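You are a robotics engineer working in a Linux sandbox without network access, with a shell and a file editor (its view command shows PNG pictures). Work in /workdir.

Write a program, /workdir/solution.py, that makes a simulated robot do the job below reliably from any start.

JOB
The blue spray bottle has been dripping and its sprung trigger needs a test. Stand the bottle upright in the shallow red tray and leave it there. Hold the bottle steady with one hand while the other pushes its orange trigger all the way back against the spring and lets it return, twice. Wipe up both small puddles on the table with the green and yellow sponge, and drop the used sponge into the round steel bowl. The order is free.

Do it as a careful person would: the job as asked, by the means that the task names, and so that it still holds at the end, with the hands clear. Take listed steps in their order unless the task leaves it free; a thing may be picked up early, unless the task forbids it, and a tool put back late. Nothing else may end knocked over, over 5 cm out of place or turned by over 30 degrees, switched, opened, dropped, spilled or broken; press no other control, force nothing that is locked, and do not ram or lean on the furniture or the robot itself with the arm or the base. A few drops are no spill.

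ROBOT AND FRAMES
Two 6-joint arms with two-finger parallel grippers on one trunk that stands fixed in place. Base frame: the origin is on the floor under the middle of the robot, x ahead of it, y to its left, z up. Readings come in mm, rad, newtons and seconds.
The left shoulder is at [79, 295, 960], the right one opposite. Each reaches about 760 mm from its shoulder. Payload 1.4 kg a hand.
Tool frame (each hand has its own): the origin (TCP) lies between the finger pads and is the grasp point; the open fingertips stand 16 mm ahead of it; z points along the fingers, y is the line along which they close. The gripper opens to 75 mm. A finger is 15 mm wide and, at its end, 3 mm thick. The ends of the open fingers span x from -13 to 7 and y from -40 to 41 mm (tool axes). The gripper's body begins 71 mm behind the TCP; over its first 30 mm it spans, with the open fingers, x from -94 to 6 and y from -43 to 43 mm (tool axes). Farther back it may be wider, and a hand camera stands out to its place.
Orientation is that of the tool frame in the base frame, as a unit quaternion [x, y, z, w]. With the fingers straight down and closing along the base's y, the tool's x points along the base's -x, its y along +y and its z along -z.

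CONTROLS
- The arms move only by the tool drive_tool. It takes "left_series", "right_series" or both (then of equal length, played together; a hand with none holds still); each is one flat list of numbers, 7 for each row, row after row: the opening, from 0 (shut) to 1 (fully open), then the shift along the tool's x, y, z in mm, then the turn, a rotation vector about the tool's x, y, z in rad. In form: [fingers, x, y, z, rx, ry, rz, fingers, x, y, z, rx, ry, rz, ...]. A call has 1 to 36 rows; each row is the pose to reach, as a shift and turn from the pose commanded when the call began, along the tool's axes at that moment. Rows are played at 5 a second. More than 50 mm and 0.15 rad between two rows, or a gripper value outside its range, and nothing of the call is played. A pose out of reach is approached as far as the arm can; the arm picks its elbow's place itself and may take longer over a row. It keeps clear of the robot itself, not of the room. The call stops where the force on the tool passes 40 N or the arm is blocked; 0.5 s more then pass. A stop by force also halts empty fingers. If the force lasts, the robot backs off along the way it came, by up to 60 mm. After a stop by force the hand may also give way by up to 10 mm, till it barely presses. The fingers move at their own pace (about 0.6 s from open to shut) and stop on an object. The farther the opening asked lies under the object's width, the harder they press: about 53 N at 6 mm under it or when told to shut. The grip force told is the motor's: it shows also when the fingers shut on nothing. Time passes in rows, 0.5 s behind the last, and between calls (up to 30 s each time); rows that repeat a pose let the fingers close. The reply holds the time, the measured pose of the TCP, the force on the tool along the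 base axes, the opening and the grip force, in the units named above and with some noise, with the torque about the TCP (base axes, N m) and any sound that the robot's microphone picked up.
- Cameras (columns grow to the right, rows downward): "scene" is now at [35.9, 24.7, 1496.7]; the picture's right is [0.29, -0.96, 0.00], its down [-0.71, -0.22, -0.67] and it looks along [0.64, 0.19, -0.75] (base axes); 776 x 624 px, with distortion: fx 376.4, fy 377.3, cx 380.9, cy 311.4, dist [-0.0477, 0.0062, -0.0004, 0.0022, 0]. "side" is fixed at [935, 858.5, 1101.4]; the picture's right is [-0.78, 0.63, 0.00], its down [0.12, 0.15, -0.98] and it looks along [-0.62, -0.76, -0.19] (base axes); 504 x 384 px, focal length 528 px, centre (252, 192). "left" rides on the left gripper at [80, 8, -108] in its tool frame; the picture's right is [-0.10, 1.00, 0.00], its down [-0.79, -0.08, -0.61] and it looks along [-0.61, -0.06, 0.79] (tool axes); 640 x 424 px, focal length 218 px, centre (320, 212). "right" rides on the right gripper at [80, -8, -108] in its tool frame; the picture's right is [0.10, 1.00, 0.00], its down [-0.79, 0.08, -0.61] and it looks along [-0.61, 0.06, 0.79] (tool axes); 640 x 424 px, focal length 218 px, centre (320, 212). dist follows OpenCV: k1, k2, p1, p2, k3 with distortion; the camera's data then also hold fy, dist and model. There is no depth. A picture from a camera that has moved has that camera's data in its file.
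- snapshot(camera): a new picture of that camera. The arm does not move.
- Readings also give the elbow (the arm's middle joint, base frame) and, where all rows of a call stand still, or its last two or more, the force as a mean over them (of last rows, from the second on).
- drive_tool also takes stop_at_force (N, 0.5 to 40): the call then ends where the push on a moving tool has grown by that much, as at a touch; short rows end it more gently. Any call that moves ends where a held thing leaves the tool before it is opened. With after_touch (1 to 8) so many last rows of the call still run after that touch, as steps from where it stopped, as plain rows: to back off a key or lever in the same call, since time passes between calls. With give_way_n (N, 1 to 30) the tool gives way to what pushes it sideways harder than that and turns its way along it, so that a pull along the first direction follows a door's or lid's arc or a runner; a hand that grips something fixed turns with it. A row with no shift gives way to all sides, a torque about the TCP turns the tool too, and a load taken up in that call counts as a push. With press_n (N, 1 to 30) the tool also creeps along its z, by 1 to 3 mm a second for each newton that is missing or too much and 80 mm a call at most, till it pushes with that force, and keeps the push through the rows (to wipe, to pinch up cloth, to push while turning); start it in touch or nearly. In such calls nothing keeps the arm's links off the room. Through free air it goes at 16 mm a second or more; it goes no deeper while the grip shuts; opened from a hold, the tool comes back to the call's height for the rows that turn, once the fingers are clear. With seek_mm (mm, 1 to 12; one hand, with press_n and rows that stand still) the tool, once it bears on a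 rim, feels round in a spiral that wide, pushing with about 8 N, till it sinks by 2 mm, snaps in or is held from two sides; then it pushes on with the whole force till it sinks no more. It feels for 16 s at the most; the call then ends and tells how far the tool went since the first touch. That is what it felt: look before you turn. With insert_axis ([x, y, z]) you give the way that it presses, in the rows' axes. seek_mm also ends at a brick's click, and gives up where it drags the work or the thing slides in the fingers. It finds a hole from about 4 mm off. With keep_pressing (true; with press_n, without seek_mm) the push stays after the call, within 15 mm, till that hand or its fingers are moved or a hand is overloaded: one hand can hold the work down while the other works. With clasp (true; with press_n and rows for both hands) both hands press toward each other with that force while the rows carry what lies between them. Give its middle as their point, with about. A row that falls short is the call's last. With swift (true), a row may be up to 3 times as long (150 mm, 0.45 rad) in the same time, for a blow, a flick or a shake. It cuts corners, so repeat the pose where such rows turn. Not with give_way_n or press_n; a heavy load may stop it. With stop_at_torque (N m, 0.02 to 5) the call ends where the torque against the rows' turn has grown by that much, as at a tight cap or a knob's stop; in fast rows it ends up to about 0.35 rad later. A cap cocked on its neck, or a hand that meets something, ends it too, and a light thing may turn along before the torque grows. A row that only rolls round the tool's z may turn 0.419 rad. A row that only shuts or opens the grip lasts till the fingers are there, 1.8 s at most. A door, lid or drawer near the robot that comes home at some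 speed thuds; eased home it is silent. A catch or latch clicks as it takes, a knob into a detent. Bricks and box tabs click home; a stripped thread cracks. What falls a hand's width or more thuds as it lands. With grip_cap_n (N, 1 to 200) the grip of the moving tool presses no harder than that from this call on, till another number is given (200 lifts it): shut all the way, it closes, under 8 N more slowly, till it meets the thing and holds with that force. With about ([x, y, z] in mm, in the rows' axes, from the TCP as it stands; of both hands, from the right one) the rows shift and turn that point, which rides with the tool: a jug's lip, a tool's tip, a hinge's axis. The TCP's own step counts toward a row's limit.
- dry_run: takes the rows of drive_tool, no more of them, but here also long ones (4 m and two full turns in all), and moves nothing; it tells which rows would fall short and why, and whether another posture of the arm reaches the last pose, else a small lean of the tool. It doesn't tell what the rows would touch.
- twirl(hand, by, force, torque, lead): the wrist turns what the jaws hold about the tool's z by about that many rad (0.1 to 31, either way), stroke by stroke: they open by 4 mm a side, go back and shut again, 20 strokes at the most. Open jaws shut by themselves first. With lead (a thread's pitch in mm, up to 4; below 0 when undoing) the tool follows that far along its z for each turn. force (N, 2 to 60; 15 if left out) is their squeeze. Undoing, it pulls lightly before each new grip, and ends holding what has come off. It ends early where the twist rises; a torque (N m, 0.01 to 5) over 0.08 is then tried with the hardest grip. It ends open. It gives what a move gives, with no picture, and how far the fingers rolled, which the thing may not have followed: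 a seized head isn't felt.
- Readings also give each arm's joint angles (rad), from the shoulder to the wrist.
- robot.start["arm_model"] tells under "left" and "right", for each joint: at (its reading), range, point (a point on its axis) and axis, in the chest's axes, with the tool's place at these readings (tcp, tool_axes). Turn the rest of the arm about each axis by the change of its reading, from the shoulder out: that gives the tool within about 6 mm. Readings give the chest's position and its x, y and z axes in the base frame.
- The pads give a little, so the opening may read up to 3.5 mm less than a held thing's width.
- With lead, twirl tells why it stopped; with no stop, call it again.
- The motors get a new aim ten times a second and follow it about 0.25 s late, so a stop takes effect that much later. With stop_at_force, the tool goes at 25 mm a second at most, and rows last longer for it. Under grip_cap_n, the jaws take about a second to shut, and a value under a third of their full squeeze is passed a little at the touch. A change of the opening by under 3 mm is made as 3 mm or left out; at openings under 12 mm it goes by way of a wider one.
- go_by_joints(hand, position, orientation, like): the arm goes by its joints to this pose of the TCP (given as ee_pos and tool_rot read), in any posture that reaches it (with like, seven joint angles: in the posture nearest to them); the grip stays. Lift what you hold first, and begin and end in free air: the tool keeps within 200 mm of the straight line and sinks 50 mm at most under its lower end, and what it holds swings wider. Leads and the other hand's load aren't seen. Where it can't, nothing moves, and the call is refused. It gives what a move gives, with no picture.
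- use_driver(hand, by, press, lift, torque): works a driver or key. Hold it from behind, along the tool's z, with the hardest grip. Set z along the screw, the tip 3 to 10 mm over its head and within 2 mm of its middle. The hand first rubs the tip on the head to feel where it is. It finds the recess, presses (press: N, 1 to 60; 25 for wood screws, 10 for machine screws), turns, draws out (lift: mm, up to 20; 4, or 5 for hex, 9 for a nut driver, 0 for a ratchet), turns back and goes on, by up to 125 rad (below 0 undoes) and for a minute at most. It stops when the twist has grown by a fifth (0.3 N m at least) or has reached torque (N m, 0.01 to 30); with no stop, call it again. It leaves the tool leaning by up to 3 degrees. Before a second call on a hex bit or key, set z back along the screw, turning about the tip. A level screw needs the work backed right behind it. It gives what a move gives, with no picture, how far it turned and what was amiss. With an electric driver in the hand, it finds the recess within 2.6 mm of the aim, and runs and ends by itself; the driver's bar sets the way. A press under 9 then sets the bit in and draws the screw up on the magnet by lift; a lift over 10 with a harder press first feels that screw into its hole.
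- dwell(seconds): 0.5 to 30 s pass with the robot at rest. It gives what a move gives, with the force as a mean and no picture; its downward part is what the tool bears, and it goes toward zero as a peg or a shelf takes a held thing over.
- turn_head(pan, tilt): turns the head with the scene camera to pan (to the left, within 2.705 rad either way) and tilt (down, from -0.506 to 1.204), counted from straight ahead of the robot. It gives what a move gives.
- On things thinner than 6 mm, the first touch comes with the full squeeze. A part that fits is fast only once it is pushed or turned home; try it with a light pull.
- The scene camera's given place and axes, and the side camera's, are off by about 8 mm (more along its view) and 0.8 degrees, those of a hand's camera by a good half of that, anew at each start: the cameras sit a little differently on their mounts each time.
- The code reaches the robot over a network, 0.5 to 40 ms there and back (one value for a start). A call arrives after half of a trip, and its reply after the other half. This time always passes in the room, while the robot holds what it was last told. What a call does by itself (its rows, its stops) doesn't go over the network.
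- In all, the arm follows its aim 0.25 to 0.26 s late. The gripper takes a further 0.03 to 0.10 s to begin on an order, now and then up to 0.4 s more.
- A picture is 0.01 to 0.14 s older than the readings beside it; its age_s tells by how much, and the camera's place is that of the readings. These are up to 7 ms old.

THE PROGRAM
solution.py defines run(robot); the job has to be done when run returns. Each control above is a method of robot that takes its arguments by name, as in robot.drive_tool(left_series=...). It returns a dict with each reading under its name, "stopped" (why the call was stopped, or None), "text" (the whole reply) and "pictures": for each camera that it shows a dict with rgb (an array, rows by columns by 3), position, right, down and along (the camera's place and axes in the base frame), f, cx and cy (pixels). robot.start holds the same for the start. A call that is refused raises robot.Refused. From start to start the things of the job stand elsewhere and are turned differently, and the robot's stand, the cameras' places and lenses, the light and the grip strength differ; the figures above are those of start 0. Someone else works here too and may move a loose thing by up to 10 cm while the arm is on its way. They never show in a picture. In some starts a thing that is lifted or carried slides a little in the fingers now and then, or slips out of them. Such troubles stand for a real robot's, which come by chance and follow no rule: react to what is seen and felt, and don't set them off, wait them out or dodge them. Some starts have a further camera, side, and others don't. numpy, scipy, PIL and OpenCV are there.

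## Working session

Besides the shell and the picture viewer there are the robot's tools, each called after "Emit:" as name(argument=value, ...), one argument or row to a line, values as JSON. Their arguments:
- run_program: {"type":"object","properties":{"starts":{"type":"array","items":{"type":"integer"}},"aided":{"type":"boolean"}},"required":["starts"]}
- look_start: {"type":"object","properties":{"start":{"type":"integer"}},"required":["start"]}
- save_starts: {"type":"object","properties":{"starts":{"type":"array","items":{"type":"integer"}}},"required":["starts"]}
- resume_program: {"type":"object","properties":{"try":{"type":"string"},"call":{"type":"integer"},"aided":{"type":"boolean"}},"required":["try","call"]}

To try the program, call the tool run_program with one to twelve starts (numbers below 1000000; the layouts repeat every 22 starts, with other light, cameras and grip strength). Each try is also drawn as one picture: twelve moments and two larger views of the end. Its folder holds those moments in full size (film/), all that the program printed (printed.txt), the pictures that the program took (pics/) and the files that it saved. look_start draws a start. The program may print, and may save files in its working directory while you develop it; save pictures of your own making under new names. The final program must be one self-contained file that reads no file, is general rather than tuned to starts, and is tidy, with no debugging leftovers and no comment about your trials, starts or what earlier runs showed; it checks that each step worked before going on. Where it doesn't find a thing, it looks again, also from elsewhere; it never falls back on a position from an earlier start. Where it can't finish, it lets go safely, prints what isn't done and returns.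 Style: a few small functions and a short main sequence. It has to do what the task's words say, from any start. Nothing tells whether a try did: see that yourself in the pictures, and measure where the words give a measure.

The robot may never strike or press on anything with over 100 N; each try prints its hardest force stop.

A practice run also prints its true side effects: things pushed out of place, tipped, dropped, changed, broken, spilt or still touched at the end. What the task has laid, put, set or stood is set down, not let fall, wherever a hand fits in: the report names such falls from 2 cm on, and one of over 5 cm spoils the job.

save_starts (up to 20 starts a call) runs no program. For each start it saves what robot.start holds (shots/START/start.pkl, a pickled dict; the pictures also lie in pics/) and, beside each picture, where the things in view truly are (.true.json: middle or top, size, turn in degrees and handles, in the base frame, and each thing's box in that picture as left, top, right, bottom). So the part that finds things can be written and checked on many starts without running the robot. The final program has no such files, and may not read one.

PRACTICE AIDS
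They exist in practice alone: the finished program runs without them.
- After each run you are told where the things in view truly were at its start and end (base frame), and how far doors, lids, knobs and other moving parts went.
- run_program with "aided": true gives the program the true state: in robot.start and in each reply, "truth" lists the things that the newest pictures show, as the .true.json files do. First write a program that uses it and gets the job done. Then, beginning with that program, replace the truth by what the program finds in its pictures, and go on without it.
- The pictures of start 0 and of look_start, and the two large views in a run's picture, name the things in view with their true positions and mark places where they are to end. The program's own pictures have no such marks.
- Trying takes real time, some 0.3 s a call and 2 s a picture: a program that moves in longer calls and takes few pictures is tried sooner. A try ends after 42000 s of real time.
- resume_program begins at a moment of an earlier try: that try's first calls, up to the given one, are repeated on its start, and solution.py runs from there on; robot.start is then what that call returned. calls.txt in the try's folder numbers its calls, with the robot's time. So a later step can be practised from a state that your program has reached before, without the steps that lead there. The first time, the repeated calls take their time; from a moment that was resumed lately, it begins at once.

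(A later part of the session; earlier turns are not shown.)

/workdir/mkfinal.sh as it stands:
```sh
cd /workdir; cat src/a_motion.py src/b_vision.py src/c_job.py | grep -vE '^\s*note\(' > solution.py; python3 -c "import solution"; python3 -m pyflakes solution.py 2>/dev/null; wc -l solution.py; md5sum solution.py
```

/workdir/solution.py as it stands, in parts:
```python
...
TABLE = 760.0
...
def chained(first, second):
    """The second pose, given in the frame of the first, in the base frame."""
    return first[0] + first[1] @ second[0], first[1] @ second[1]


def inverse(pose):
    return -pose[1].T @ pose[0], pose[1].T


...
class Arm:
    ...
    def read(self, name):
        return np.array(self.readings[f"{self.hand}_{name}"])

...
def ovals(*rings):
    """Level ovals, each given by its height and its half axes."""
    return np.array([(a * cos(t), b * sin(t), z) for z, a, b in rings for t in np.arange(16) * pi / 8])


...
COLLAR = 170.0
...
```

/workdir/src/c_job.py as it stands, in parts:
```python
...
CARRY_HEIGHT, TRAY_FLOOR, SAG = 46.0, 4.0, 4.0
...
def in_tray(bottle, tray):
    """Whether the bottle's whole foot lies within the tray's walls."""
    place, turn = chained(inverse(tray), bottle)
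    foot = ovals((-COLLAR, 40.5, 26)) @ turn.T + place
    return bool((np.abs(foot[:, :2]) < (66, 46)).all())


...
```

```bash
cd /workdir && sed -n 1,420p src/c_job.py
```

```text
# ---------------------------------------------------------------- the robot as a whole

HEAD_POSES = [(0.0, 1.0), (0.35, 0.9), (-0.35, 0.9)]
BOTTLE_BALLS = np.array([[0, 0, -130, 45], [0, 0, -70, 45], [15, 0, -10, 38], [10, 0, 25, 55]], float)


class Rig:
    """Both arms and the head."""

    def __init__(self, robot):
        self.robot, readings = robot, dict(robot.start)
        self.arms = [Arm(robot, readings, hand) for hand in ("left", "right")]
        self.bottle = self.last_aim = None

    def other(self, arm):
        return self.arms[arm is self.arms[0]]

    def look(self):
        return View(self.robot.snapshot(camera="scene")["pictures"]["scene"])

    def obstacles(self, arm):
        """Balls that cover the other arm and the bottle."""
        centres, radii = self.other(arm).balls(self.other(arm).joints(self.other(arm).pose))
        if self.bottle is None:
            return centres, radii
        place, turn = self.bottle
        return np.vstack([centres, place + BOTTLE_BALLS[:, :3] @ turn.T]), np.r_[radii, BOTTLE_BALLS[:, 3]]

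    def park(self):
        for arm in self.arms:
            if np.linalg.norm(arm.pose[0] - arm.home[0]) > 40:
                arm.travel(arm.home, self.obstacles(arm))

    def prepare(self):
        self.robot.turn_head(pan=HEAD_POSES[0][0], tilt=HEAD_POSES[0][1])
        self.bottle = find_bottle(self.look())
        for arm in self.arms:
            arm.lift(arm.home[0][2] - 10)
        self.park()
        for arm in self.arms:
            arm.look()

    def survey(self):
        """A picture of the table with the arms out of the way."""
        self.park()
        view = self.look()
        self.bottle = self.seek(find_bottle, view, "bottle")
        view.ignore(BOTTLE, self.bottle)
        return view

    def seek(self, finder, view, name):
        """Find a thing in the view; failing that, with the head turned or with the hands' cameras."""
        found = finder(view)
        for pan, tilt in HEAD_POSES[::-1] if found is None else []:
            self.robot.turn_head(pan=pan, tilt=tilt)
            found = finder(self.look()) if found is None else found
        for arm in self.arms:
            found = finder(arm.look()) if found is None else found
        if found is None:
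            raise Trouble(f"the {name} was not found")
        return found

    def reach(self, arm, shape, pose, goal, away, stops, leeway):
        """Bring the hand to its goal on a thing, coming from `away`. Returns the thing's pose as the arm sees it.

        The hand's camera finds the thing anew at each stop. If it is off by more than `leeway`, it may have been moved;
        on a second approach to the same place it is rather the cameras that disagree, and more is allowed.
        """
        self.last_aim = arm, goal
        allowed = 1 + any(np.linalg.norm(place - goal[0]) < 15 for place, _ in arm.setbacks)
        waypoints = [chained(inverse(pose), (goal[0] + share * away, goal[1])) for share in stops]
        arm.travel((goal[0] + away, goal[1]), self.obstacles(arm))
        if arm.read("gripper_width") < 70 and arm.grip(1) < 70:
            raise Trouble(f"the {arm.hand} hand does not open")
        doubt = np.array([18, 18, 8, 0.05, 0.05, 0.08])
        for waypoint in waypoints:
            seen, quality = arm.look().fit(shape, pose, doubt)
            note("reach", arm.hand, seen[0] - pose[0], np.degrees(rotvec(seen[1] @ pose[1].T)), round(quality, 2))
            off = np.linalg.norm((seen[0] - pose[0])[:2]) / leeway, abs(wrap(heading(seen) - heading(pose))) / 0.19
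            if quality < 0.25 or max(off) > allowed:
                raise Trouble("the thing is no longer where it was seen")
            pose, doubt = seen, np.array([6, 6, 5, 0.025, 0.025, 0.04])
            (arm.settle if waypoint is waypoints[0] else arm.creep)(chained(pose, waypoint))
        note("reached", chained(pose, waypoints[-1])[0] - arm.pose[0])
        if np.linalg.norm(chained(pose, waypoints[-1])[0] - arm.pose[0]) > 7:
            raise Trouble("the hand did not get to its place")
        return pose


def misgivings(arm, pose):
    """How often this hand has run into trouble on its way to much the same pose."""
    return sum(np.linalg.norm(place - pose[0]) < 30 and np.trace(turn.T @ pose[1]) > 2.95
               for place, turn in arm.setbacks)


# ---------------------------------------------------------------- wiping

# The sponge's path round a puddle's middle (along and across its length), and the half size of what it sweeps.
STROKES = np.array([(-9, -44, 0), (-9, 56, 0), (-9, -44, 0)], float)
SWEPT, OVER_THE_BOWL = (55, 76), 90.0


def on_sponge(place, way, lean):
    """The hand's pose on a sponge that lies at the place, with its length along `way`."""
    return standing(place, way, 25)[0], tool(way, lean)


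def awkwardness(arm, poses, obstacles):
    """A cost for being near the limits of reach or near obstacles, in these poses and lifted above them."""
    poses = poses + [raised(pose, OVER_THE_BOWL) for pose in poses]
    slack, room = arm.slack(*poses), min(gap(arm.balls(arm.joints(pose)), obstacles) for pose in poses)
    return 40 * ramp(slack, 0.3, 0) - 500 * min(slack, 0) + max(0, 30 - room)


def things_beside(view, sponge):
    """The grid points that show neither the table, dry or wet, nor the sponge."""
    free = np.logical_or(*table_map(view)) | (np.linalg.norm(GRID - sponge[0][:2], axis=2) < 85)
    return GRID[cv2.morphologyEx(np.uint8(~free), cv2.MORPH_OPEN, np.ones((7, 7))) > 0][::3]


def sponge_in_bowl(view, bowl):
    return any(np.linalg.norm((place - bowl)[:2]) < 58
               for colour in ("green", "yellow") for place in view.patches(colour, 36, 35, 140))


class Wiping:
    """Wipes the puddles and leaves the sponge in the bowl, with the hand on the bowl's side."""

    name = "wiping the puddles and putting the sponge in the bowl"

    def __init__(self, rig):
        self.rig = rig
        self.arm = self.puddles = self.bowl = self.lean = self.shift = self.tilt = None

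    def obstacles(self):
        centres, radii = self.rig.obstacles(self.arm)
        return np.vstack([centres, self.bowl]), np.r_[radii, 95]

    def take(self, sponge, places):
        """Pick the sponge up, the hand leaning no more than the reach to the places asks for."""
        def cost(hold):
            ways = [arm.outward(place) for place in places]
            beyond = [on_sponge(place + 25 * flat(way), way, hold[1]) for place, way in zip(places, ways)]
            pose = on_sponge(sponge[0], *hold)
            return (awkwardness(arm, [pose], self.obstacles()) + 20 * hold[1] + 5 * misgivings(arm, pose)
                    + awkwardness(arm, beyond + [pose], self.rig.obstacles(arm)))

        arm, either_way = self.arm, heading(sponge) + np.array([0, pi])
        way, self.lean = min(itertools.product(either_way, (0.35, 0.45, 0.55, 0.65, 0.75)), key=cost)
        goal = on_sponge(sponge[0], way, self.lean)
        note("take", round(np.degrees(way)), self.lean, round(cost((way, self.lean)), 1))
        away = 60 * (self.lean - 0.35) * UP - 90 * goal[1][:, 2]
        felt = self.rig.reach(arm, SPONGE, sponge, goal, away, stops=(0.45, 0), leeway=30)
        if not 8 < arm.grip(0, grip_cap_n=15) < 62:
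            raise Trouble("the sponge was missed")
        arm.taken_at = arm.pose, OVER_THE_BOWL
        self.shift, self.tilt = (felt[0] - sponge[0]) * (X + Y), felt[1] @ sponge[1].T

    def laid(self, place, way):
        """The hand's pose with the sponge flat on the table at the place, as far off as the arm was in taking it."""
        position, turn = on_sponge(place, way, self.lean)
        return position + self.shift, self.tilt @ turn

    def carry(self, place, way):
        """Lift the sponge and bring it above the place. Returns the hand's pose with it on the table there."""
        start, down = self.arm.pose, self.laid(place, way)
        self.arm.settle((np.r_[start[0][:2], down[0][2] + OVER_THE_BOWL], start[1]), within=12)
        self.arm.sweep(raised(down, OVER_THE_BOWL))
        return down

    def strokes(self, puddle, things):
        """The heading of the sponge and its path over the puddle: clear of the things and within easy reach."""
        def cost(choice):
            way, along, across = choice
            middle = puddle + rot(UP * way) @ (along, across, 0)
            room = (np.abs((things - middle[:2]) @ rot(UP * way)[:2, :2]) - SWEPT).max(axis=1).min(initial=20)
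            poses = [self.laid(point, way) for point in middle + STROKES[:2] @ rot(UP * way).T]
            return awkwardness(self.arm, poses, self.obstacles()) - 0.5 * room + 0.03 * along ** 2 + 0.25 * abs(across)

        ways = self.arm.outward(puddle) + np.radians([0, 15, -15, 30, -30, 45, -45, 60, -60, 75, -75, 90, -90])
        way, along, across = min(itertools.product(ways, (0, -10, 10, -20), (0, -22, 22)), key=cost)
        note("strokes", round(np.degrees(way)), along, across, round(cost((way, along, across)) + 10, 1))
        return way, puddle + (STROKES + (along, across, 0)) @ rot(UP * way).T

    def wipe(self, way, path):
        """Press the sponge down at the path's start and rub it there and back."""
        down = self.carry(path[0], way)
        self.arm.settle(raised(down, 15), within=5)
        self.arm.line(raised(down, -5), step=8)
        start, turn = self.arm.pose
        points = np.vstack([np.linspace(a, b, 10)[1:] for a, b in zip(path, path[1:])])
        self.arm.play([(start, turn)] * 6 + [(start + point - path[0], turn) for point in points],
                      press_n=4, insert_axis=(turn.T @ -UP).tolist())
        note("wiped", (self.arm.pose[0] - path[0] - self.shift) @ rot(UP * way), np.degrees(rotvec(self.arm.pose[1] @ down[1].T) @ rot(UP * way)))

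    def into_bowl(self):
        """Lower the held sponge into the bowl. If that has left its place, draw the hand aside to find it anew."""
        rig, arm = self.rig, self.arm
        down = self.carry(self.bowl, arm.outward(self.bowl))
        for _ in range(3):
            if bowl_stands_at(rig.look(), self.bowl):
                break
            self.bowl = rig.seek(find_bowl, rig.survey(), "bowl")
            down = self.laid(self.bowl, arm.outward(self.bowl))
            arm.travel(raised(down, OVER_THE_BOWL + 30), rig.obstacles(arm))
            arm.settle(raised(down, OVER_THE_BOWL), within=5)
        arm.settle(raised(down, 75), within=4)
        arm.settle(raised(down, 14), within=5, tries=3)

    def advance(self):
        """Do what is missing. Returns True if the picture shows that nothing was.

        A rest of a puddle lies where the strokes fell short, so the next ones aim farther that way.
        """
        rig, view = self.rig, self.rig.survey()
        self.bowl = rig.seek(find_bowl, view, "bowl")
        self.arm = min(rig.arms, key=lambda arm: np.linalg.norm(arm.base - self.bowl))
        if self.puddles is None:
            wet = self.puddles = rig.seek(find_puddles, view, "pair of puddles")
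        else:
            wet = still_wet(view, self.puddles)
        note("wet", wet, "bowl", self.bowl)
        if not wet and sponge_in_bowl(view, self.bowl):
            return True
        sponge = rig.seek(find_sponge, view, "sponge")
        things = things_beside(view, sponge)
        self.take(sponge, wet + [self.bowl])
        for farther in (0, 0.6, 1.2, 0):
            for spot in wet:
                short = min((spot - puddle for puddle in self.puddles), key=np.linalg.norm)
                self.wipe(*self.strokes(spot + farther * short, things))
            self.into_bowl()
            wet = still_wet(rig.look(), self.puddles)
            note("left", wet)
            if not wet:
                break
        self.arm.release(90 * UP)
        return False


# ---------------------------------------------------------------- planning the bottle's way

# The hands' poses in the bottle's frame: across the head from behind or in front, and round the trigger from a side.
HEAD_HOLDS = [(37 * UP, tool(way, lean)) for way in (0, pi) for lean in np.radians([0, 15, 30, 45, 60])]
PINCHES = [(np.array([14.5, -7 * side, -20.0]), tool(side * pi / 2, pi / 2)) for side in (1, -1)]
CARRY_HEIGHT, TRAY_FLOOR, SAG = 46.0, 4.0, 4.0


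def way_in(arm, stand, hold):
    """From where the hand best comes to a hold on the head (in the bottle's frame), and its slack there."""
    ways = -75 * hold[1][:, 2], 8 * UP - 95 * np.cross(hold[1][:, 1], UP)
    rated = [(arm.slack(chained(stand, (hold[0] + away, hold[1]))), away) for away in ways]
    return max(rated, key=lambda pair: min(pair[0], 0.2))


def way_to_pinch(pinch):
    """From where the hand comes to the trigger: from the side, and high enough for its camera to pass low things."""
    return 30 * UP - 90 * pinch[1][:, 2]


def strain(slack):
    """A cost for being near the joints' limits."""
    return np.inf if slack < 0.04 else 0.7 * ramp(slack, 0.3, 0.04) ** 2


def holding_cost(arm, stand, hold):
    pose = chained(stand, hold)
    slack = arm.slack(pose, raised(pose, CARRY_HEIGHT))
    return strain(min(slack, way_in(arm, stand, hold)[0] + 0.03)) + misgivings(arm, pose) if slack > 0 else np.inf


def best_pinch(rig, holder, stand, hold):
    """The cost of working the trigger while the bottle is held so, and the other hand's pinch for it."""
    arm, rated = rig.other(holder), []
    centres, radii = holder.balls(holder.joints(chained(stand, hold)))
    for pinch in PINCHES:
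        poses = [chained(stand, (pinch[0] + away, pinch[1])) for away in (0, way_to_pinch(pinch))]
        cost = strain(arm.slack(*poses) - 0.1) + misgivings(arm, poses[0])
        for pose in poses if cost < np.inf else []:
            balls = arm.balls(arm.joints(pose))
            cost += strain(gap((balls[0][4:], balls[1][4:]), (centres[4:], radii[4:])) / 150)
        rated.append((cost, pinch))
    return min(rated, key=lambda pair: pair[0])


def hiding_cost(arm, stand, hold, eye):
    """A cost for the arm coming between the head camera and the bottle's foot."""
    sight = np.linspace(stand[0] - COLLAR * UP, eye, 30)
    return 0.6 * ramp(gap(arm.balls(arm.joints(raised(chained(stand, hold), CARRY_HEIGHT))), (sight, 0)), 40, -10)


def free_spots(view, bottle, tray):
    """Places on the bare table, within reach of the tray, where the bottle may stand for a while."""
    bare = cv2.morphologyEx(np.uint8(table_map(view)[0]), cv2.MORPH_CLOSE, np.ones((3, 3)))
    room = cv2.distanceTransform(np.pad(bare, 1), cv2.DIST_L2, 5)[1:-1, 1:-1] * CELL
    _, areas = cv2.connectedComponents(np.uint8(room > 8))
    table = areas == np.bincount(areas[MIDDLE & (room > 8)], minlength=1).argmax()
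    good = table & (room > 68) & (np.abs(GRID[..., 1] - tray[0][1]) < 330)
    spots = [bottle[0][:2]]
    for spot in GRID[good][np.argsort(-room[good])]:
        if np.linalg.norm(np.subtract(spots, spot), axis=1).min() > 50:
            spots.append(spot)
    return spots


def candidate_stands(view, bottle, tray):
    """Poses for the bottle, each with a cost for starting from it and one for ending in it.

    The fingers may turn the bottle a little as they shut, and it may stand askew in the tray.
    """
    here = [(standing(bottle[0], heading(bottle) + turn, COLLAR + height_of(bottle, tray)), 2 * abs(turn), np.inf)
            for turn in np.radians([0, 10, -10, 20, -20])]
    there = [(standing(tray[0], heading(tray) + turn + way, COLLAR + TRAY_FLOOR), np.inf, 11 * turn ** 2)
             for way in (0, pi) for turn in np.radians([0, 10, -10, 20, -20, 30, -30])]
    between = [(standing(spot, yaw, COLLAR), np.inf, np.inf)
               for spot in free_spots(view, bottle, tray) for yaw in np.arange(18) * pi / 9]
    stands, first, final = zip(*here, *there, *between)
    return stands, np.array(first), np.array(final)


def next_carry(rig, view, tray, tested):
    """The first carry of the cheapest way to get the trigger tested and the bottle into the tray.

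    Returns the arm, its hold, the bottle's poses before and after, whether that is in the tray, and when to test.
    """
    stands, first, final = candidate_stands(view, rig.bottle, tray)
    grips = list(itertools.product(rig.arms, HEAD_HOLDS))
    pick = np.array([[holding_cost(arm, stand, hold) for stand in stands] for arm, hold in grips])
    test, put = np.full(pick.shape, 0.0 if tested else np.inf), np.where(np.isfinite(first), np.inf, pick)
    for g, s in zip(*np.nonzero(np.isfinite(pick))):
        arm, hold = grips[g]
        if not tested:
            test[g, s] = best_pinch(rig, arm, stands[s], hold)[0]
        if np.isfinite(final[s]):
            put[g, s] += hiding_cost(arm, stands[s], hold, view.place)
    after_test, before_test = final, np.full(len(stands), np.inf)
    further_carry = np.where(np.isfinite(final), 4, 1)
    for _ in range(4):
        tested_first = put + after_test
        tested_later = put + np.minimum(test + after_test, before_test)
        rest = np.minimum(test + tested_first.min(axis=1)[:, None], tested_later.min(axis=1)[:, None])
        after_test = np.minimum(final, further_carry + (pick + tested_first.min(axis=1)[:, None]).min(axis=0))
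        before_test = further_carry + (pick + rest).min(axis=0)
    total = first + pick + rest
    g, s = np.unravel_index(total.argmin(), total.shape)
    if total[g, s] == np.inf:
        raise Trouble("the bottle or the tray is out of reach")
    at_once = not tested and test[g, s] + tested_first[g].min() <= tested_later[g].min()
    end = (tested_first if tested or at_once else tested_later)[g].argmin()
    when = "first" if at_once else "then" if not tested and test[g, end] + after_test[end] <= before_test[end] else None
    note("plan", grips[g][0].hand, "hold", g % 10, "twist", s, "to", stands[end][0], round(np.degrees(heading(stands[end]))), "tray" if np.isfinite(final[end]) else "spot", round(final[end], 1), when, round(total[g, s], 2), len(stands))
    return *grips[g], stands[s], stands[end], np.isfinite(final[end]), when


# ---------------------------------------------------------------- handling the bottle

def height_of(bottle, tray):
    """How high the floor is on which the bottle stands."""
    return TRAY_FLOOR * in_tray(bottle, tray)


def in_tray(bottle, tray):
    """Whether the bottle's whole foot lies within the tray's walls."""
    place, turn = chained(inverse(tray), bottle)
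    foot = ovals((-COLLAR, 40.5, 26)) @ turn.T + place
    return bool((np.abs(foot[:, :2]) < (66, 46)).all())


def in_hand(arm, expected):
    """The held bottle's pose in the hand, by the hand's camera."""
    doubt = np.array([5, 5, 7, 0.04, 0.04, 0.04])
    seen, quality = arm.look().fit(BOTTLE, chained(arm.pose, expected), doubt, rounds=20)
    if quality < 0.25 or arm.read("gripper_width") < 15:
        raise Trouble("the bottle is no longer in the hand")
    return chained(inverse(arm.pose), seen)


def carry_bottle(arm, hold, start, end):
    """Carry the gripped bottle to above `end`, higher by as much as it slides. Returns its pose in the hand by then."""
    held = chained(inverse(arm.pose), start)
    way = [arm.pose] + arm.level_way(arm.pose, chained(end, inverse(held)))
    first = seen = in_hand(arm, inverse(hold))
    note("held", chained(hold, first)[0], np.degrees(rotvec(chained(hold, first)[1])))
    arm.lift(arm.pose[0][2] + CARRY_HEIGHT)
    for count, waypoint in enumerate(way):
        seen = in_hand(arm, seen)
        slide = chained(inverse(first), seen)
        arm.taken_at = raised(way[0], -slide[0][2]), CARRY_HEIGHT
        if slide[0][2] < -15 and count < len(way) / 3:
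            raise Trouble("the bottle has slid too far to be carried on")
        note("carry", slide[0], np.degrees(rotvec(slide[1])), round(arm.pose[0][2] - waypoint[0][2]))
        arm.settle(raised(waypoint, CARRY_HEIGHT - slide[0][2]), within=8, tries=2)
    return chained(held, chained(inverse(first), in_hand(arm, seen)))


def bottle_and_tray(rig, bottle, tray):
    """The poses of the held bottle and of the tray by the head camera, starting from the expected ones."""
    view = rig.look()
    seen, quality = view.fit(BOTTLE, bottle, np.array([15, 15, 2, 0.07, 0.07, 0.08]))
    if quality < 0.15:
        raise Trouble("the bottle is not in the hand as it was taken")
    view.ignore(BOTTLE, seen)
    now = find_tray(view, tray)
    if now is None:
        raise Trouble("the tray is no longer where it was seen")
    note("aim", round(quality, 2), seen[0], now[0] - tray[0], np.degrees(rotvec(seen[1])))
    return seen, standing(now[0], heading(tray) + wrap(heading(now) - heading(tray), pi))


def stand_in_tray(rig, arm, held, tray, inside):
    """Steer the held bottle over its pose `inside` the tray and set it down. Returns the tray's pose by then."""
    down = False
    for turns_left in range(9, -1, -1):
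        sag = 0 if down else SAG
        seen, tray = bottle_and_tray(rig, raised(chained(arm.pose, held), -sag), tray)
        if down and in_tray(seen, tray) and (seen[0][2] < TABLE + COLLAR + TRAY_FLOOR + 12 or turns_left < 4):
            return tray
        held = chained(inverse(arm.pose), raised(seen, sag))
```

```bash
cd /workdir && sed -n 420,560p src/c_job.py; cat dev.py; cat mk.sh; cat pp.sh pr.sh
```

```text
        held = chained(inverse(arm.pose), raised(seen, sag))
        goal = chained(chained(tray, inside), inverse(held))
        miss = np.linalg.norm((seen[0] - COLLAR * seen[1][:, 2] - tray[0])[:2])
        note("  foot", round(miss, 1), goal[0] - arm.pose[0], np.degrees(rotvec(goal[1] @ arm.pose[1].T)))
        if arm.slack(goal, raised(goal, CARRY_HEIGHT)) < -0.12:
            break
        if down:
            arm.lift(goal[0][2] + CARRY_HEIGHT)
        down = not down and (miss < 5 and seen[1][2, 2] > cos(0.07) or miss < 10 and turns_left < 5)
        if down:
            arm.set_down(goal)
        else:
            arm.settle(raised(goal, CARRY_HEIGHT - TRAY_FLOOR), within=3, tries=3)
    raise Trouble("the bottle did not get into the tray")


def squeeze_trigger(rig, arm, bottle, pinch):
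    """One stroke: a finger pushes the trigger back while the other lies behind the neck. True if it clicked home."""
    away = bottle[1] @ way_to_pinch(pinch)
    rig.reach(arm, BOTTLE, bottle, chained(bottle, pinch), away, stops=(0.5, 0.28, 0), leeway=50)
    for force in (40, 200):
        arm.grip(0, grip_cap_n=force)
        clicked = "click" in arm.readings["text"]
        note("pinch", arm.read("gripper_width"), arm.read("gripper_force"), clicked)
        if clicked:
            break
    arm.release(away)
    return clicked


class Bottling:
    """Tests the trigger and stands the bottle in the tray."""

    name = "testing the trigger and standing the bottle in the tray"

    def __init__(self, rig):
        self.rig, self.strokes, self.tray = rig, 0, None

    def test(self, holder, bottle, hold):
        """Work the trigger with the free hand until it has clicked home twice."""
        arm, (cost, pinch) = self.rig.other(holder), best_pinch(self.rig, holder, bottle, hold)
        if cost == np.inf:
            raise Trouble("the trigger is out of reach")
        for _ in range(4):
            self.strokes += squeeze_trigger(self.rig, arm, bottle, pinch)
            if self.strokes == 2:
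                return arm.travel(arm.home, self.rig.obstacles(arm))
        raise Trouble("the trigger did not go all the way back")

    def advance(self):
        """Make the next carry. Returns True if the picture shows that none is needed."""
        rig, view = self.rig, self.rig.survey()
        tray = self.tray = rig.seek(lambda view: find_tray(view, self.tray), view, "tray")
        note("bottle", rig.bottle[0], round(np.degrees(heading(rig.bottle))), "tray", tray[0], round(np.degrees(heading(tray))))
        if self.strokes == 2 and in_tray(rig.bottle, tray):
            return True
        arm, hold, start, end, to_tray, when = next_carry(rig, view, tray, self.strokes == 2)
        bottle, away = raised(rig.bottle, height_of(rig.bottle, tray)), start[1] @ way_in(arm, start, hold)[1]
        rig.reach(arm, BOTTLE, bottle, chained(start, hold), away, stops=(0.5, 0), leeway=35)
        if not 19 < arm.grip(0, grip_cap_n=200) < 28:
            raise Trouble("the bottle's head was missed")
        arm.taken_at = arm.pose, CARRY_HEIGHT
        if when == "first":
            self.test(arm, start, hold)
        held = carry_bottle(arm, hold, start, end)
        if to_tray:
            inside = chained(inverse(tray), end)
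            self.tray = stand_in_tray(rig, arm, held, tray, inside)
            end = chained(self.tray, inside)
        else:
            arm.set_down(chained(end, inverse(held)))
        arm.taken_at, rig.bottle = (arm.pose, CARRY_HEIGHT), end
        if when == "then":
            self.test(arm, end, hold)
        arm.release(end[1] @ way_in(arm, end, hold)[1])
        return False


# ---------------------------------------------------------------- the job

def put_back(arm):
    """Put what the hand holds back where it was taken."""
    if arm.taken_at and arm.read("gripper_width") > 8:
        pose, height = arm.taken_at
        if np.linalg.norm((arm.pose[0] - pose[0])[:2]) > 25:
            arm.lift(pose[0][2] + height)
            arm.sweep(raised(pose, height))
        arm.creep(pose)
    arm.taken_at = None


def let_go(arm):
    """Open the hand and draw it back."""
    if arm.opening < 1 or np.linalg.norm(arm.pose[0] - arm.home[0]) > 40:
        ways = -70 * arm.pose[1][:, 2], -90 * np.cross(arm.pose[1][:, 1], UP)
        arm.release(max(ways, key=lambda away: min(0.1, arm.slack((arm.pose[0] + away, arm.pose[1])))))


def attempt(rig, step, *arguments):
    """The step's result, or None if it ran into trouble."""
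    try:
        return step(*arguments)
    except (Trouble, rig.robot.Refused) as trouble:
        print("trouble:", trouble)
        if rig.last_aim:
            (arm, goal), rig.last_aim = rig.last_aim, None
            arm.setbacks.append(goal)


def finish(rig, chore):
    """Keep at a chore until it is seen to be done, starting over after any trouble."""
    for _ in range(8):
        done = attempt(rig, chore.advance)
        if done:
            return True
        for arm in sorted(rig.arms, key=lambda arm: arm.taken_at is not None) if done is None else []:
            for step in (put_back, put_back, let_go):
                attempt(rig, step, arm)
    return False


def run(robot):
    rig = Rig(robot)
    attempt(rig, rig.prepare)
    left = [chore for chore in (Wiping(rig), Bottling(rig)) if not finish(rig, chore)]
    for chore in left:
        if not finish(rig, chore):
            print("not done:", chore.name)
    attempt(rig, rig.park)


# ---- development wrapper
import pickle, time
np.set_printoptions(precision=1, suppress=True, linewidth=200)
LOG = []
SPY = []
LAST = {}
class Spy:
    def __init__(s, robot): s.robot = robot; s.start = robot.start; s.Refused = robot.Refused; s.tag = ''; s.n = 0; s.st = dict(robot.start); SPY.append(s)
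    def __getattr__(s, k):
        def f(**kw):
            r = getattr(s.robot, k)(**kw); s.n += 1; s.st.update(r)
            if r.get('stopped'): print('  STOP', s.n, r['stopped'])
            for t in r.get('truth', []):
                if t['name'] in ('spray bottle', 'sponge', 'rinse bowl', 'red scrap tray') or 'bowl' in t['name']:
                    c = np.array(t['centre']); o = LAST.get(t['name']); LAST[t['name']] = c
                    near = min(np.linalg.norm(c - s.st[h + '_ee_pos']) for h in ('left', 'right'))
                    held = any(s.st[h + '_gripper_force'] > 5 and s.st[h + '_gripper_width'] > 5 and np.linalg.norm(c - s.st[h + '_ee_pos']) < 145 for h in ('left', 'right'))
                    if o is not None and np.linalg.norm(c - o) > 8 and not held: print('  MOVED c%d t%.0f' % (s.n, s.st['time_s']), t['name'], o, c, 'tilt', t.get('tilt'), 'yaw', t.get('yaw'), 'hand at', round(near))
            if 'heard' in r.get('text', '') or 'thud' in r.get('text', ''): print('  SOUND', s.n, [l for l in r['text'].splitlines() if 'heard' in l or 'thud' in l])
            if k == 'snapshot':
                r2 = {a: b for a, b in r.items() if a != 'text'}
                LOG.append(dict(tag=s.tag + ' c%d' % s.n, cam=kw['camera'], r=r2, st={a: b for a, b in s.st.items() if a.startswith(('left', 'right'))}))
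            return r
        return f
def tr(st, n):
    return next((t for t in st.get('truth', []) if n in t['name']), None)
def note(*a):
    s = SPY[0]; s.tag = str(a[0]); b = tr(s.st, 'spray bottle'); g = tr(s.st, 'trigger'); t = tr(s.st, 'red scrap')
    print('c%d p%d t%.0f' % (s.n, len(LOG), s.st['time_s']), *a, *(['| B', b['centre'], b['yaw'], 'tilt', b['tilt'], 'z', b['foot_top_z'][0]] if b and a[0] not in ('wet', 'bowl', 'left', 'take', 'strokes') else []), *(['tg', g['now']] if g and a[0] == 'pinch' else []), *(['T', t['centre'][:2]] if t and a[0] in ('aim', 'down') else []))
def peek(*cams):
    for c in cams if PEEK else []: SPY[0].snapshot(camera=c)
if SKIP_WIPE: Wiping.advance = lambda s: True
if SKIP_BOTTLE: Bottling.advance = lambda s: True
_run = run
def run(robot):
    spy = Spy(robot); t0 = time.time()
    try: _run(spy)
    except Exception:
        import traceback; traceback.print_exc(); print(traceback.format_exc())
    for l in LOG:
        for p in l['r']['pictures'].values(): p['rgb'] = cv2.imencode('.png', p['rgb'])[1]
    pickle.dump(LOG, open('log.pkl', 'wb'))
    print('calls', spy.n, 'real', round(time.time() - t0))
    print('\n' * 3000)
cd /workdir; (cat src/a_motion.py src/b_vision.py src/c_job.py; echo; echo "SKIP_WIPE = SKIP_BOTTLE = PEEK = False"; for a in "$@"; do echo "$a = True"; done; cat dev.py) > solution.py; python3 -c "import solution"
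#!/bin/bash
# short log: pp.sh PREFIX pattern maxlines
for d in $(ls -d /workdir/runs/$1* | sort -V); do echo "== $(basename $d)"; grep -v '^$' $d/printed.txt | grep -E "${2:-plan|STOP|trouble|MOVED|thud|Error|not done|False}" | sed 's/\.0\([],]\)/\1/g; s/  */ /g; s/| B.*tg/tg/; s/| B.*//; s/\. / /g; s/\.\]/]/g' | uniq | head -${3:-10} | cut -c1-130; done
#!/bin/bash
# print logs: pr.sh PREFIX [egrep pattern]
for d in $(ls -d /workdir/runs/$1* | sort -V); do echo "== $(basename $d)"; grep -v '^$' $d/printed.txt | grep -E "${2:-.}" | sed 's/\.0\([],]\)/\1/g; s/  */ /g' | cut -c1-${3:-200}; done
```

```bash
cd /workdir && cp -r src src_v8 && python3 - <<'E'
import re
p='src/c_job.py'; s=open(p).read()
s=s.replace('''def in_tray(bottle, tray):
    """Whether the bottle's whole foot lies within the tray's walls."""
    place, turn = chained(inverse(tray), bottle)
    foot = ovals((-COLLAR, 40.5, 26)) @ turn.T + place
    return bool((np.abs(foot[:, :2]) < (66, 46)).all())''','''def in_tray(bottle, tray, play=9.0):
    """Whether the bottle's whole foot lies within the tray's walls, with some play for the picture's errors."""
    place, turn = chained(inverse(tray), bottle)
    foot = ovals((-COLLAR, 40.5, 26)) @ turn.T + place
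    return bool((np.abs(foot[:, :2]) - play < (62.5, 42.5)).all())''')
s=s.replace('''        if down and in_tray(seen, tray) and (seen[0][2] < TABLE + COLLAR + TRAY_FLOOR + 12 or turns_left < 4):''','''        if down and in_tray(seen, tray, 3.5) and (seen[0][2] < TABLE + COLLAR + TRAY_FLOOR + 12 or turns_left < 4):''')
open(p,'w').write(s)
E
diff src_v8/c_job.py src/c_job.py; bash mkfinal.sh; awk 'length>120' solution.py | wc -l; grep -n "note(" solution.py; cp solution.py final_v2.py
```

```text
364,365c364,365
< def in_tray(bottle, tray):
<     """Whether the bottle's whole foot lies within the tray's walls."""
---
> def in_tray(bottle, tray, play=9.0):
>     """Whether the bottle's whole foot lies within the tray's walls, with some play for the picture's errors."""
368c368
<     return bool((np.abs(foot[:, :2]) < (66, 46)).all())
---
>     return bool((np.abs(foot[:, :2]) - play < (62.5, 42.5)).all())
418c418
<         if down and in_tray(seen, tray) and (seen[0][2] < TABLE + COLLAR + TRAY_FLOOR + 12 or turns_left < 4):
---
>         if down and in_tray(seen, tray, 3.5) and (seen[0][2] < TABLE + COLLAR + TRAY_FLOOR + 12 or turns_left < 4):
1119 solution.py
7423632a01ccefcf3f040859248ef00d  solution.py
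0
```

Emit:
run_program(
  starts=[3025,3026,3027,3028,3029,3030,3031,3032,3033,3034,3035],
)

```text
start 3025: the program ran to its end; ended at 197 s after 180 calls; force stops 0; side effects: none; picture: runs/040_start3025/film.png
truly, at the start (base frame, mm): spray bottle middle [434.0, -348.0, 872.0], turned -13.0 degrees; red scrap tray middle [391.0, -81.0, 771.0], turned 85.0 degrees; glass cleaner bottle trigger middle [404.0, -341.0, 940.0], turned to -0.0 degrees (shut 0.0, open 20.0); sponge middle [445.0, 199.0, 776.0]; rinse bowl middle [459.0, 372.0, 791.0], turned -92.0 degrees; steel dish middle [450.0, -550.0, 771.0], turned -90.0 degrees; pierced flasher leaf middle [451.0, -550.0, 765.0], turned -88.0 degrees; spoilt leaf middle [372.0, -80.0, 765.0], turned -82.0 degrees; spoilt leaf middle [408.0, -83.0, 765.0], turned 93.0 degrees
truly, at the end (base frame, mm): spray bottle middle [391.0, -88.0, 877.0], turned 82.0 degrees; red scrap tray middle [391.0, -81.0, 771.0], turned 85.0 degrees; glass cleaner bottle trigger middle [387.0, -118.0, 945.0], turned to -0.0 degrees (shut 0.0, open 20.0); sponge middle [456.0, 370.0, 780.0]; rinse bowl middle [459.0, 372.0, 791.0], turned -92.0 degrees; steel dish middle [450.0, -550.0, 771.0], turned -90.0 degrees; pierced flasher leaf middle [451.0, -550.0, 765.0], turned -88.0 degrees
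truly, parts that move: glass cleaner bottle trigger turns from 0 (shut) to 20 (open) degrees: -0 at the start, -0 to 20 on the way, -0 at the end

start 3026: the program ran to its end; ended at 168 s after 144 calls; force stops 0; side effects: none; picture: runs/040_start3026/film.png
truly, at the start (base frame, mm): spray bottle middle [470.0, -283.0, 872.0], turned 97.0 degrees; red scrap tray middle [529.0, -93.0, 771.0], turned 76.0 degrees; glass cleaner bottle trigger middle [474.0, -313.0, 940.0], turned to -0.0 degrees (shut 0.0, open 20.0); sponge middle [373.0, 183.0, 776.0]; rinse bowl middle [469.0, 407.0, 791.0], turned 91.0 degrees; steel dish middle [450.0, -550.0, 771.0], turned -90.0 degrees; pierced flasher leaf middle [451.0, -550.0, 765.0], turned -88.0 degrees; spoilt leaf middle [511.0, -89.0, 765.0], turned -91.0 degrees; spoilt leaf middle [546.0, -97.0, 765.0], turned 84.0 degrees
truly, at the end (base frame, mm): spray bottle middle [538.0, -82.0, 877.0], turned -106.0 degrees; red scrap tray middle [529.0, -93.0, 771.0], turned 76.0 degrees; glass cleaner bottle trigger middle [547.0, -52.0, 945.0], turned to -0.0 degrees (shut 0.0, open 20.0); sponge middle [468.0, 409.0, 780.0]; rinse bowl middle [469.0, 407.0, 791.0], turned 91.0 degrees; steel dish middle [450.0, -550.0, 771.0], turned -90.0 degrees; pierced flasher leaf middle [451.0, -550.0, 765.0], turned -88.0 degrees
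truly, parts that move: glass cleaner bottle trigger turns from 0 (shut) to 20 (open) degrees: -0 at the start, -0 to 20 on the way, -0 at the end; left tackle box latch turns from 0 (shut) to 80 (open) degrees: -0 at the start, -0 to -0 on the way, -0 at the end

start 3027: the program ran to its end; ended at 268 s after 253 calls; force stops 0; side effects: none; picture: runs/040_start3027/film.png
truly, at the start (base frame, mm): spray bottle middle [452.0, -385.0, 872.0], turned -31.0 degrees; red scrap tray middle [497.0, -189.0, 771.0], turned -58.0 degrees; glass cleaner bottle trigger middle [425.0, -369.0, 940.0], turned to -0.0 degrees (shut 0.0, open 20.0); sponge middle [373.0, 118.0, 776.0]; rinse bowl middle [427.0, 381.0, 791.0], turned 8.0 degrees; steel dish middle [450.0, -600.0, 771.0], turned -90.0 degrees; pierced flasher leaf middle [451.0, -600.0, 765.0], turned -88.0 degrees; spoilt leaf middle [482.0, -198.0, 765.0], turned -50.0 degrees
truly, at the end (base frame, mm): spray bottle middle [493.0, -181.0, 877.0], turned -47.0 degrees; red scrap tray middle [497.0, -189.0, 771.0], turned -58.0 degrees; glass cleaner bottle trigger middle [472.0, -159.0, 945.0], turned to -0.0 degrees (shut 0.0, open 20.0); sponge middle [424.0, 382.0, 780.0]; rinse bowl middle [427.0, 381.0, 791.0], turned 8.0 degrees; steel dish middle [450.0, -600.0, 771.0], turned -90.0 degrees; pierced flasher leaf middle [451.0, -600.0, 765.0], turned -88.0 degrees; spoilt leaf middle [483.0, -199.0, 764.0], turned -50.0 degrees
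truly, parts that move: glass cleaner bottle trigger turns from 0 (shut) to 20 (open) degrees: -0 at the start, -0 to 20 on the way, -0 at the end
trouble: the bottle has slid too far to be carried on
trouble: stopped in row 1 (right hand): the held thing left the tool; the commanded pose is now the measured one
trouble: the bottle has slid too far to be carried on
trouble: stopped in row 1 (right hand): the held thing left the tool; the commanded pose is now the measured one

start 3028: the program ran to its end; ended at 173 s after 149 calls; force stops 0; side effects: none; picture: runs/040_start3028/film.png
truly, at the start (base frame, mm): spray bottle middle [470.0, -279.0, 872.0], turned 2.0 degrees; red scrap tray middle [572.0, -72.0, 771.0], turned -94.0 degrees; glass cleaner bottle trigger middle [439.0, -280.0, 940.0], turned to -0.0 degrees (shut 0.0, open 20.0); sponge middle [420.0, 203.0, 776.0]; rinse bowl middle [460.0, 445.0, 791.0], turned 8.0 degrees; steel dish middle [500.0, -550.0, 771.0], turned -90.0 degrees; pierced flasher leaf middle [501.0, -550.0, 765.0], turned -88.0 degrees; spoilt leaf middle [555.0, -71.0, 765.0], turned -85.0 degrees; spoilt leaf middle [591.0, -73.0, 765.0], turned 100.0 degrees
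truly, at the end (base frame, mm): spray bottle middle [575.0, -79.0, 877.0], turned 76.0 degrees; red scrap tray middle [572.0, -72.0, 771.0], turned -94.0 degrees; glass cleaner bottle trigger middle [568.0, -108.0, 945.0], turned to -0.0 degrees (shut 0.0, open 20.0); sponge middle [462.0, 444.0, 780.0]; rinse bowl middle [460.0, 445.0, 791.0], turned 8.0 degrees; steel dish middle [500.0, -550.0, 771.0], turned -90.0 degrees; pierced flasher leaf middle [501.0, -550.0, 765.0], turned -88.0 degrees
truly, parts that move: glass cleaner bottle trigger turns from 0 (shut) to 20 (open) degrees: -0 at the start, -0 to 20 on the way, -0 at the end

start 3029: the program ran to its end; ended at 158 s after 132 calls; force stops 0; side effects: none; picture: runs/040_start3029/film.png
truly, at the start (base frame, mm): spray bottle middle [403.0, -262.0, 872.0], turned 37.0 degrees; red scrap tray middle [438.0, -123.0, 771.0], turned 48.0 degrees; glass cleaner bottle trigger middle [379.0, -280.0, 940.0], turned to -0.0 degrees (shut 0.0, open 20.0); sponge middle [428.0, 154.0, 776.0]; rinse bowl middle [489.0, 387.0, 791.0], turned 76.0 degrees; steel dish middle [450.0, -550.0, 771.0], turned -90.0 degrees; pierced flasher leaf middle [451.0, -550.0, 765.0], turned -88.0 degrees; spoilt leaf middle [424.0, -111.0, 765.0], turned -119.0 degrees; spoilt leaf middle [451.0, -135.0, 765.0], turned 56.0 degrees
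truly, at the end (base frame, mm): spray bottle middle [438.0, -128.0, 877.0], turned 53.0 degrees; red scrap tray middle [438.0, -123.0, 771.0], turned 48.0 degrees; glass cleaner bottle trigger middle [419.0, -152.0, 945.0], turned to -0.0 degrees (shut 0.0, open 20.0); sponge middle [492.0, 376.0, 782.0]; rinse bowl middle [489.0, 387.0, 791.0], turned 76.0 degrees; steel dish middle [450.0, -550.0, 771.0], turned -90.0 degrees; pierced flasher leaf middle [451.0, -550.0, 765.0], turned -88.0 degrees
truly, parts that move: glass cleaner bottle trigger turns from 0 (shut) to 20 (open) degrees: -0 at the start, -0 to 20 on the way, -0 at the end; right tackle box latch turns from 0 (shut) to 80 (open) degrees: -0 at the start, -0 to -0 on the way, -0 at the end; left tackle box latch turns from 0 (shut) to 80 (open) degrees: -0 at the start, -0 to -0 on the way, -0 at the end

start 3030: the program ran to its end; ended at 173 s after 155 calls; force stops 0; side effects: none; picture: runs/040_start3030/film.png
truly, at the start (base frame, mm): spray bottle middle [473.0, -350.0, 872.0], turned 23.0 degrees; red scrap tray middle [415.0, -42.0, 771.0], turned -105.0 degrees; glass cleaner bottle trigger middle [445.0, -363.0, 940.0], turned to -0.0 degrees (shut 0.0, open 20.0); sponge middle [415.0, 197.0, 776.0]; rinse bowl middle [466.0, 429.0, 791.0], turned -57.0 degrees; steel dish middle [450.0, -500.0, 771.0], turned -90.0 degrees; pierced flasher leaf middle [451.0, -500.0, 765.0], turned -88.0 degrees; spoilt leaf middle [398.0, -38.0, 765.0], turned -97.0 degrees; spoilt leaf middle [433.0, -47.0, 765.0], turned 88.0 degrees; iron stand middle [645.0, -505.0, 787.0], turned -90.0 degrees
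truly, at the end (base frame, mm): spray bottle middle [416.0, -52.0, 877.0], turned 74.0 degrees; red scrap tray middle [415.0, -42.0, 771.0], turned -105.0 degrees; glass cleaner bottle trigger middle [408.0, -81.0, 945.0], turned to -0.0 degrees (shut 0.0, open 20.0); sponge middle [466.0, 432.0, 780.0]; rinse bowl middle [466.0, 429.0, 791.0], turned -57.0 degrees; steel dish middle [450.0, -500.0, 771.0], turned -90.0 degrees; pierced flasher leaf middle [451.0, -500.0, 765.0], turned -88.0 degrees
truly, parts that move: glass cleaner bottle trigger turns from 0 (shut) to 20 (open) degrees: -0 at the start, -0 to 20 on the way, -0 at the end; left tackle box latch turns from 0 (shut) to 80 (open) degrees: -0 at the start, -0 to -0 on the way, -0 at the end

start 3031: the program ran to its end; ended at 173 s after 161 calls; force stops 0; side effects: none; picture: runs/040_start3031/film.png
truly, at the start (base frame, mm): spray bottle middle [537.0, -362.0, 872.0], turned 28.0 degrees; red scrap tray middle [463.0, -90.0, 771.0], turned -139.0 degrees; glass cleaner bottle trigger middle [510.0, -377.0, 940.0], turned to -0.0 degrees (shut 0.0, open 20.0); sponge middle [420.0, 218.0, 776.0]; rinse bowl middle [461.0, 433.0, 791.0], turned -114.0 degrees; steel dish middle [500.0, -550.0, 771.0], turned -90.0 degrees; pierced flasher leaf middle [501.0, -550.0, 765.0], turned -88.0 degrees; spoilt leaf middle [452.0, -77.0, 765.0], turned -131.0 degrees; spoilt leaf middle [475.0, -104.0, 765.0], turned 54.0 degrees
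truly, at the end (base frame, mm): spray bottle middle [475.0, -87.0, 877.0], turned 42.0 degrees; red scrap tray middle [464.0, -89.0, 771.0], turned -139.0 degrees; glass cleaner bottle trigger middle [452.0, -108.0, 945.0], turned to -0.0 degrees (shut 0.0, open 20.0); sponge middle [465.0, 435.0, 781.0]; rinse bowl middle [461.0, 433.0, 791.0], turned -114.0 degrees; steel dish middle [500.0, -550.0, 771.0], turned -90.0 degrees; pierced flasher leaf middle [501.0, -550.0, 765.0], turned -88.0 degrees
truly, parts that move: glass cleaner bottle trigger turns from 0 (shut) to 20 (open) degrees: -0 at the start, -0 to 20 on the way, -0 at the end

start 3032: the program ran to its end; ended at 216 s after 189 calls; force stops 0; side effects: none; picture: runs/040_start3032/film.png
truly, at the start (base frame, mm): spray bottle middle [407.0, -364.0, 872.0], turned -103.0 degrees; red scrap tray middle [460.0, -197.0, 771.0], turned 108.0 degrees; glass cleaner bottle trigger middle [414.0, -334.0, 940.0], turned to -0.0 degrees (shut 0.0, open 20.0); sponge middle [317.0, 162.0, 776.0]; rinse bowl middle [435.0, 378.0, 791.0], turned -118.0 degrees; steel dish middle [400.0, -550.0, 771.0], turned -90.0 degrees; pierced flasher leaf middle [401.0, -550.0, 765.0], turned -88.0 degrees; spoilt leaf middle [442.0, -203.0, 765.0], turned -59.0 degrees; spoilt leaf middle [476.0, -192.0, 765.0], turned 116.0 degrees; iron stand middle [595.0, -555.0, 787.0], turned -90.0 degrees; marker pen middle [616.0, -44.0, 779.0], turned -169.0 degrees
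truly, at the end (base frame, mm): spray bottle middle [473.0, -214.0, 877.0], turned 109.0 degrees; red scrap tray middle [460.0, -197.0, 771.0], turned 108.0 degrees; glass cleaner bottle trigger middle [483.0, -243.0, 945.0], turned to -0.0 degrees (shut 0.0, open 20.0); sponge middle [437.0, 381.0, 780.0]; rinse bowl middle [435.0, 378.0, 791.0], turned -118.0 degrees; steel dish middle [400.0, -550.0, 771.0], turned -90.0 degrees; pierced flasher leaf middle [401.0, -550.0, 765.0], turned -88.0 degrees; spoilt leaf middle [442.0, -203.0, 764.0], turned -59.0 degrees; spoilt leaf middle [476.0, -192.0, 764.0], turned 116.0 degrees
truly, parts that move: glass cleaner bottle trigger turns from 0 (shut) to 20 (open) degrees: -0 at the start, -0 to 20 on the way, -0 at the end; left tackle box latch turns from 0 (shut) to 80 (open) degrees: -0 at the start, -0 to -0 on the way, -0 at the end

start 3033: the program ran to its end; ended at 171 s after 147 calls; force stops 0; side effects: none; picture: runs/040_start3033/film.png
truly, at the start (base frame, mm): spray bottle middle [464.0, -419.0, 872.0], turned 60.0 degrees; red scrap tray middle [547.0, -185.0, 771.0], turned -149.0 degrees; glass cleaner bottle trigger middle [448.0, -446.0, 940.0], turned to -0.0 degrees (shut 0.0, open 20.0); sponge middle [473.0, 81.0, 776.0]; rinse bowl middle [521.0, 329.0, 791.0], turned 88.0 degrees; steel dish middle [550.0, -650.0, 771.0], turned -90.0 degrees; spoilt leaf middle [538.0, -170.0, 765.0], turned -141.0 degrees; pierced flasher leaf middle [551.0, -650.0, 765.0], turned -88.0 degrees
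truly, at the end (base frame, mm): spray bottle middle [554.0, -178.0, 877.0], turned 33.0 degrees; red scrap tray middle [549.0, -184.0, 771.0], turned -149.0 degrees; glass cleaner bottle trigger middle [528.0, -195.0, 945.0], turned to -0.0 degrees (shut 0.0, open 20.0); sponge middle [523.0, 336.0, 781.0]; rinse bowl middle [521.0, 329.0, 791.0], turned 88.0 degrees
truly, parts that move: glass cleaner bottle trigger turns from 0 (shut) to 20 (open) degrees: -0 at the start, -0 to 20 on the way, -0 at the end

start 3034: the program ran to its end; ended at 165 s after 148 calls; force stops 0; side effects: none; picture: runs/040_start3034/film.png
truly, at the start (base frame, mm): spray bottle middle [514.0, -359.0, 872.0], turned 0.0 degrees; red scrap tray middle [488.0, -134.0, 771.0], turned -160.0 degrees; glass cleaner bottle trigger middle [483.0, -359.0, 940.0], turned to -0.0 degrees (shut 0.0, open 20.0); sponge middle [444.0, 143.0, 776.0]; rinse bowl middle [423.0, 363.0, 791.0], turned -28.0 degrees; steel dish middle [450.0, -600.0, 771.0], turned -90.0 degrees; pierced flasher leaf middle [451.0, -600.0, 765.0], turned -88.0 degrees; spoilt leaf middle [482.0, -118.0, 765.0], turned -152.0 degrees; spoilt leaf middle [495.0, -151.0, 765.0], turned 33.0 degrees; rough flasher leaf middle [665.0, 234.0, 761.0], turned -70.0 degrees
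truly, at the end (base frame, mm): spray bottle middle [496.0, -132.0, 877.0], turned 20.0 degrees; red scrap tray middle [490.0, -133.0, 771.0], turned -160.0 degrees; glass cleaner bottle trigger middle [467.0, -143.0, 945.0], turned to -0.0 degrees (shut 0.0, open 20.0); sponge middle [423.0, 367.0, 780.0]; rinse bowl middle [423.0, 363.0, 791.0], turned -28.0 degrees; steel dish middle [450.0, -600.0, 771.0], turned -90.0 degrees; pierced flasher leaf middle [451.0, -600.0, 765.0], turned -88.0 degrees
truly, parts that move: glass cleaner bottle trigger turns from 0 (shut) to 20 (open) degrees: -0 at the start, -0 to 20 on the way, -0 at the end

start 3035: the program ran to its end; ended at 183 s after 158 calls; force stops 0; side effects: none; picture: runs/040_start3035/film.png
truly, at the start (base frame, mm): spray bottle middle [482.0, -333.0, 872.0], turned -86.0 degrees; red scrap tray middle [506.0, -119.0, 771.0], turned 14.0 degrees; glass cleaner bottle trigger middle [480.0, -302.0, 940.0], turned to -0.0 degrees (shut 0.0, open 20.0); sponge middle [375.0, 177.0, 776.0]; rinse bowl middle [477.0, 359.0, 791.0], turned 106.0 degrees; steel dish middle [450.0, -550.0, 771.0], turned -90.0 degrees; pierced flasher leaf middle [451.0, -550.0, 765.0], turned -88.0 degrees; spoilt leaf middle [501.0, -101.0, 765.0], turned -152.0 degrees; spoilt leaf middle [510.0, -136.0, 765.0], turned 22.0 degrees
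truly, at the end (base frame, mm): spray bottle middle [513.0, -119.0, 877.0], turned 13.0 degrees; red scrap tray middle [507.0, -118.0, 771.0], turned 14.0 degrees; glass cleaner bottle trigger middle [483.0, -126.0, 945.0], turned to -0.0 degrees (shut 0.0, open 20.0); sponge middle [474.0, 339.0, 784.0]; rinse bowl middle [477.0, 359.0, 791.0], turned 106.0 degrees; steel dish middle [450.0, -550.0, 771.0], turned -90.0 degrees; pierced flasher leaf middle [451.0, -550.0, 765.0], turned -88.0 degrees
truly, parts that move: glass cleaner bottle trigger turns from 0 (shut) to 20 (open) degrees: -0 at the start, -0 to 20 on the way, -0 at the end
```

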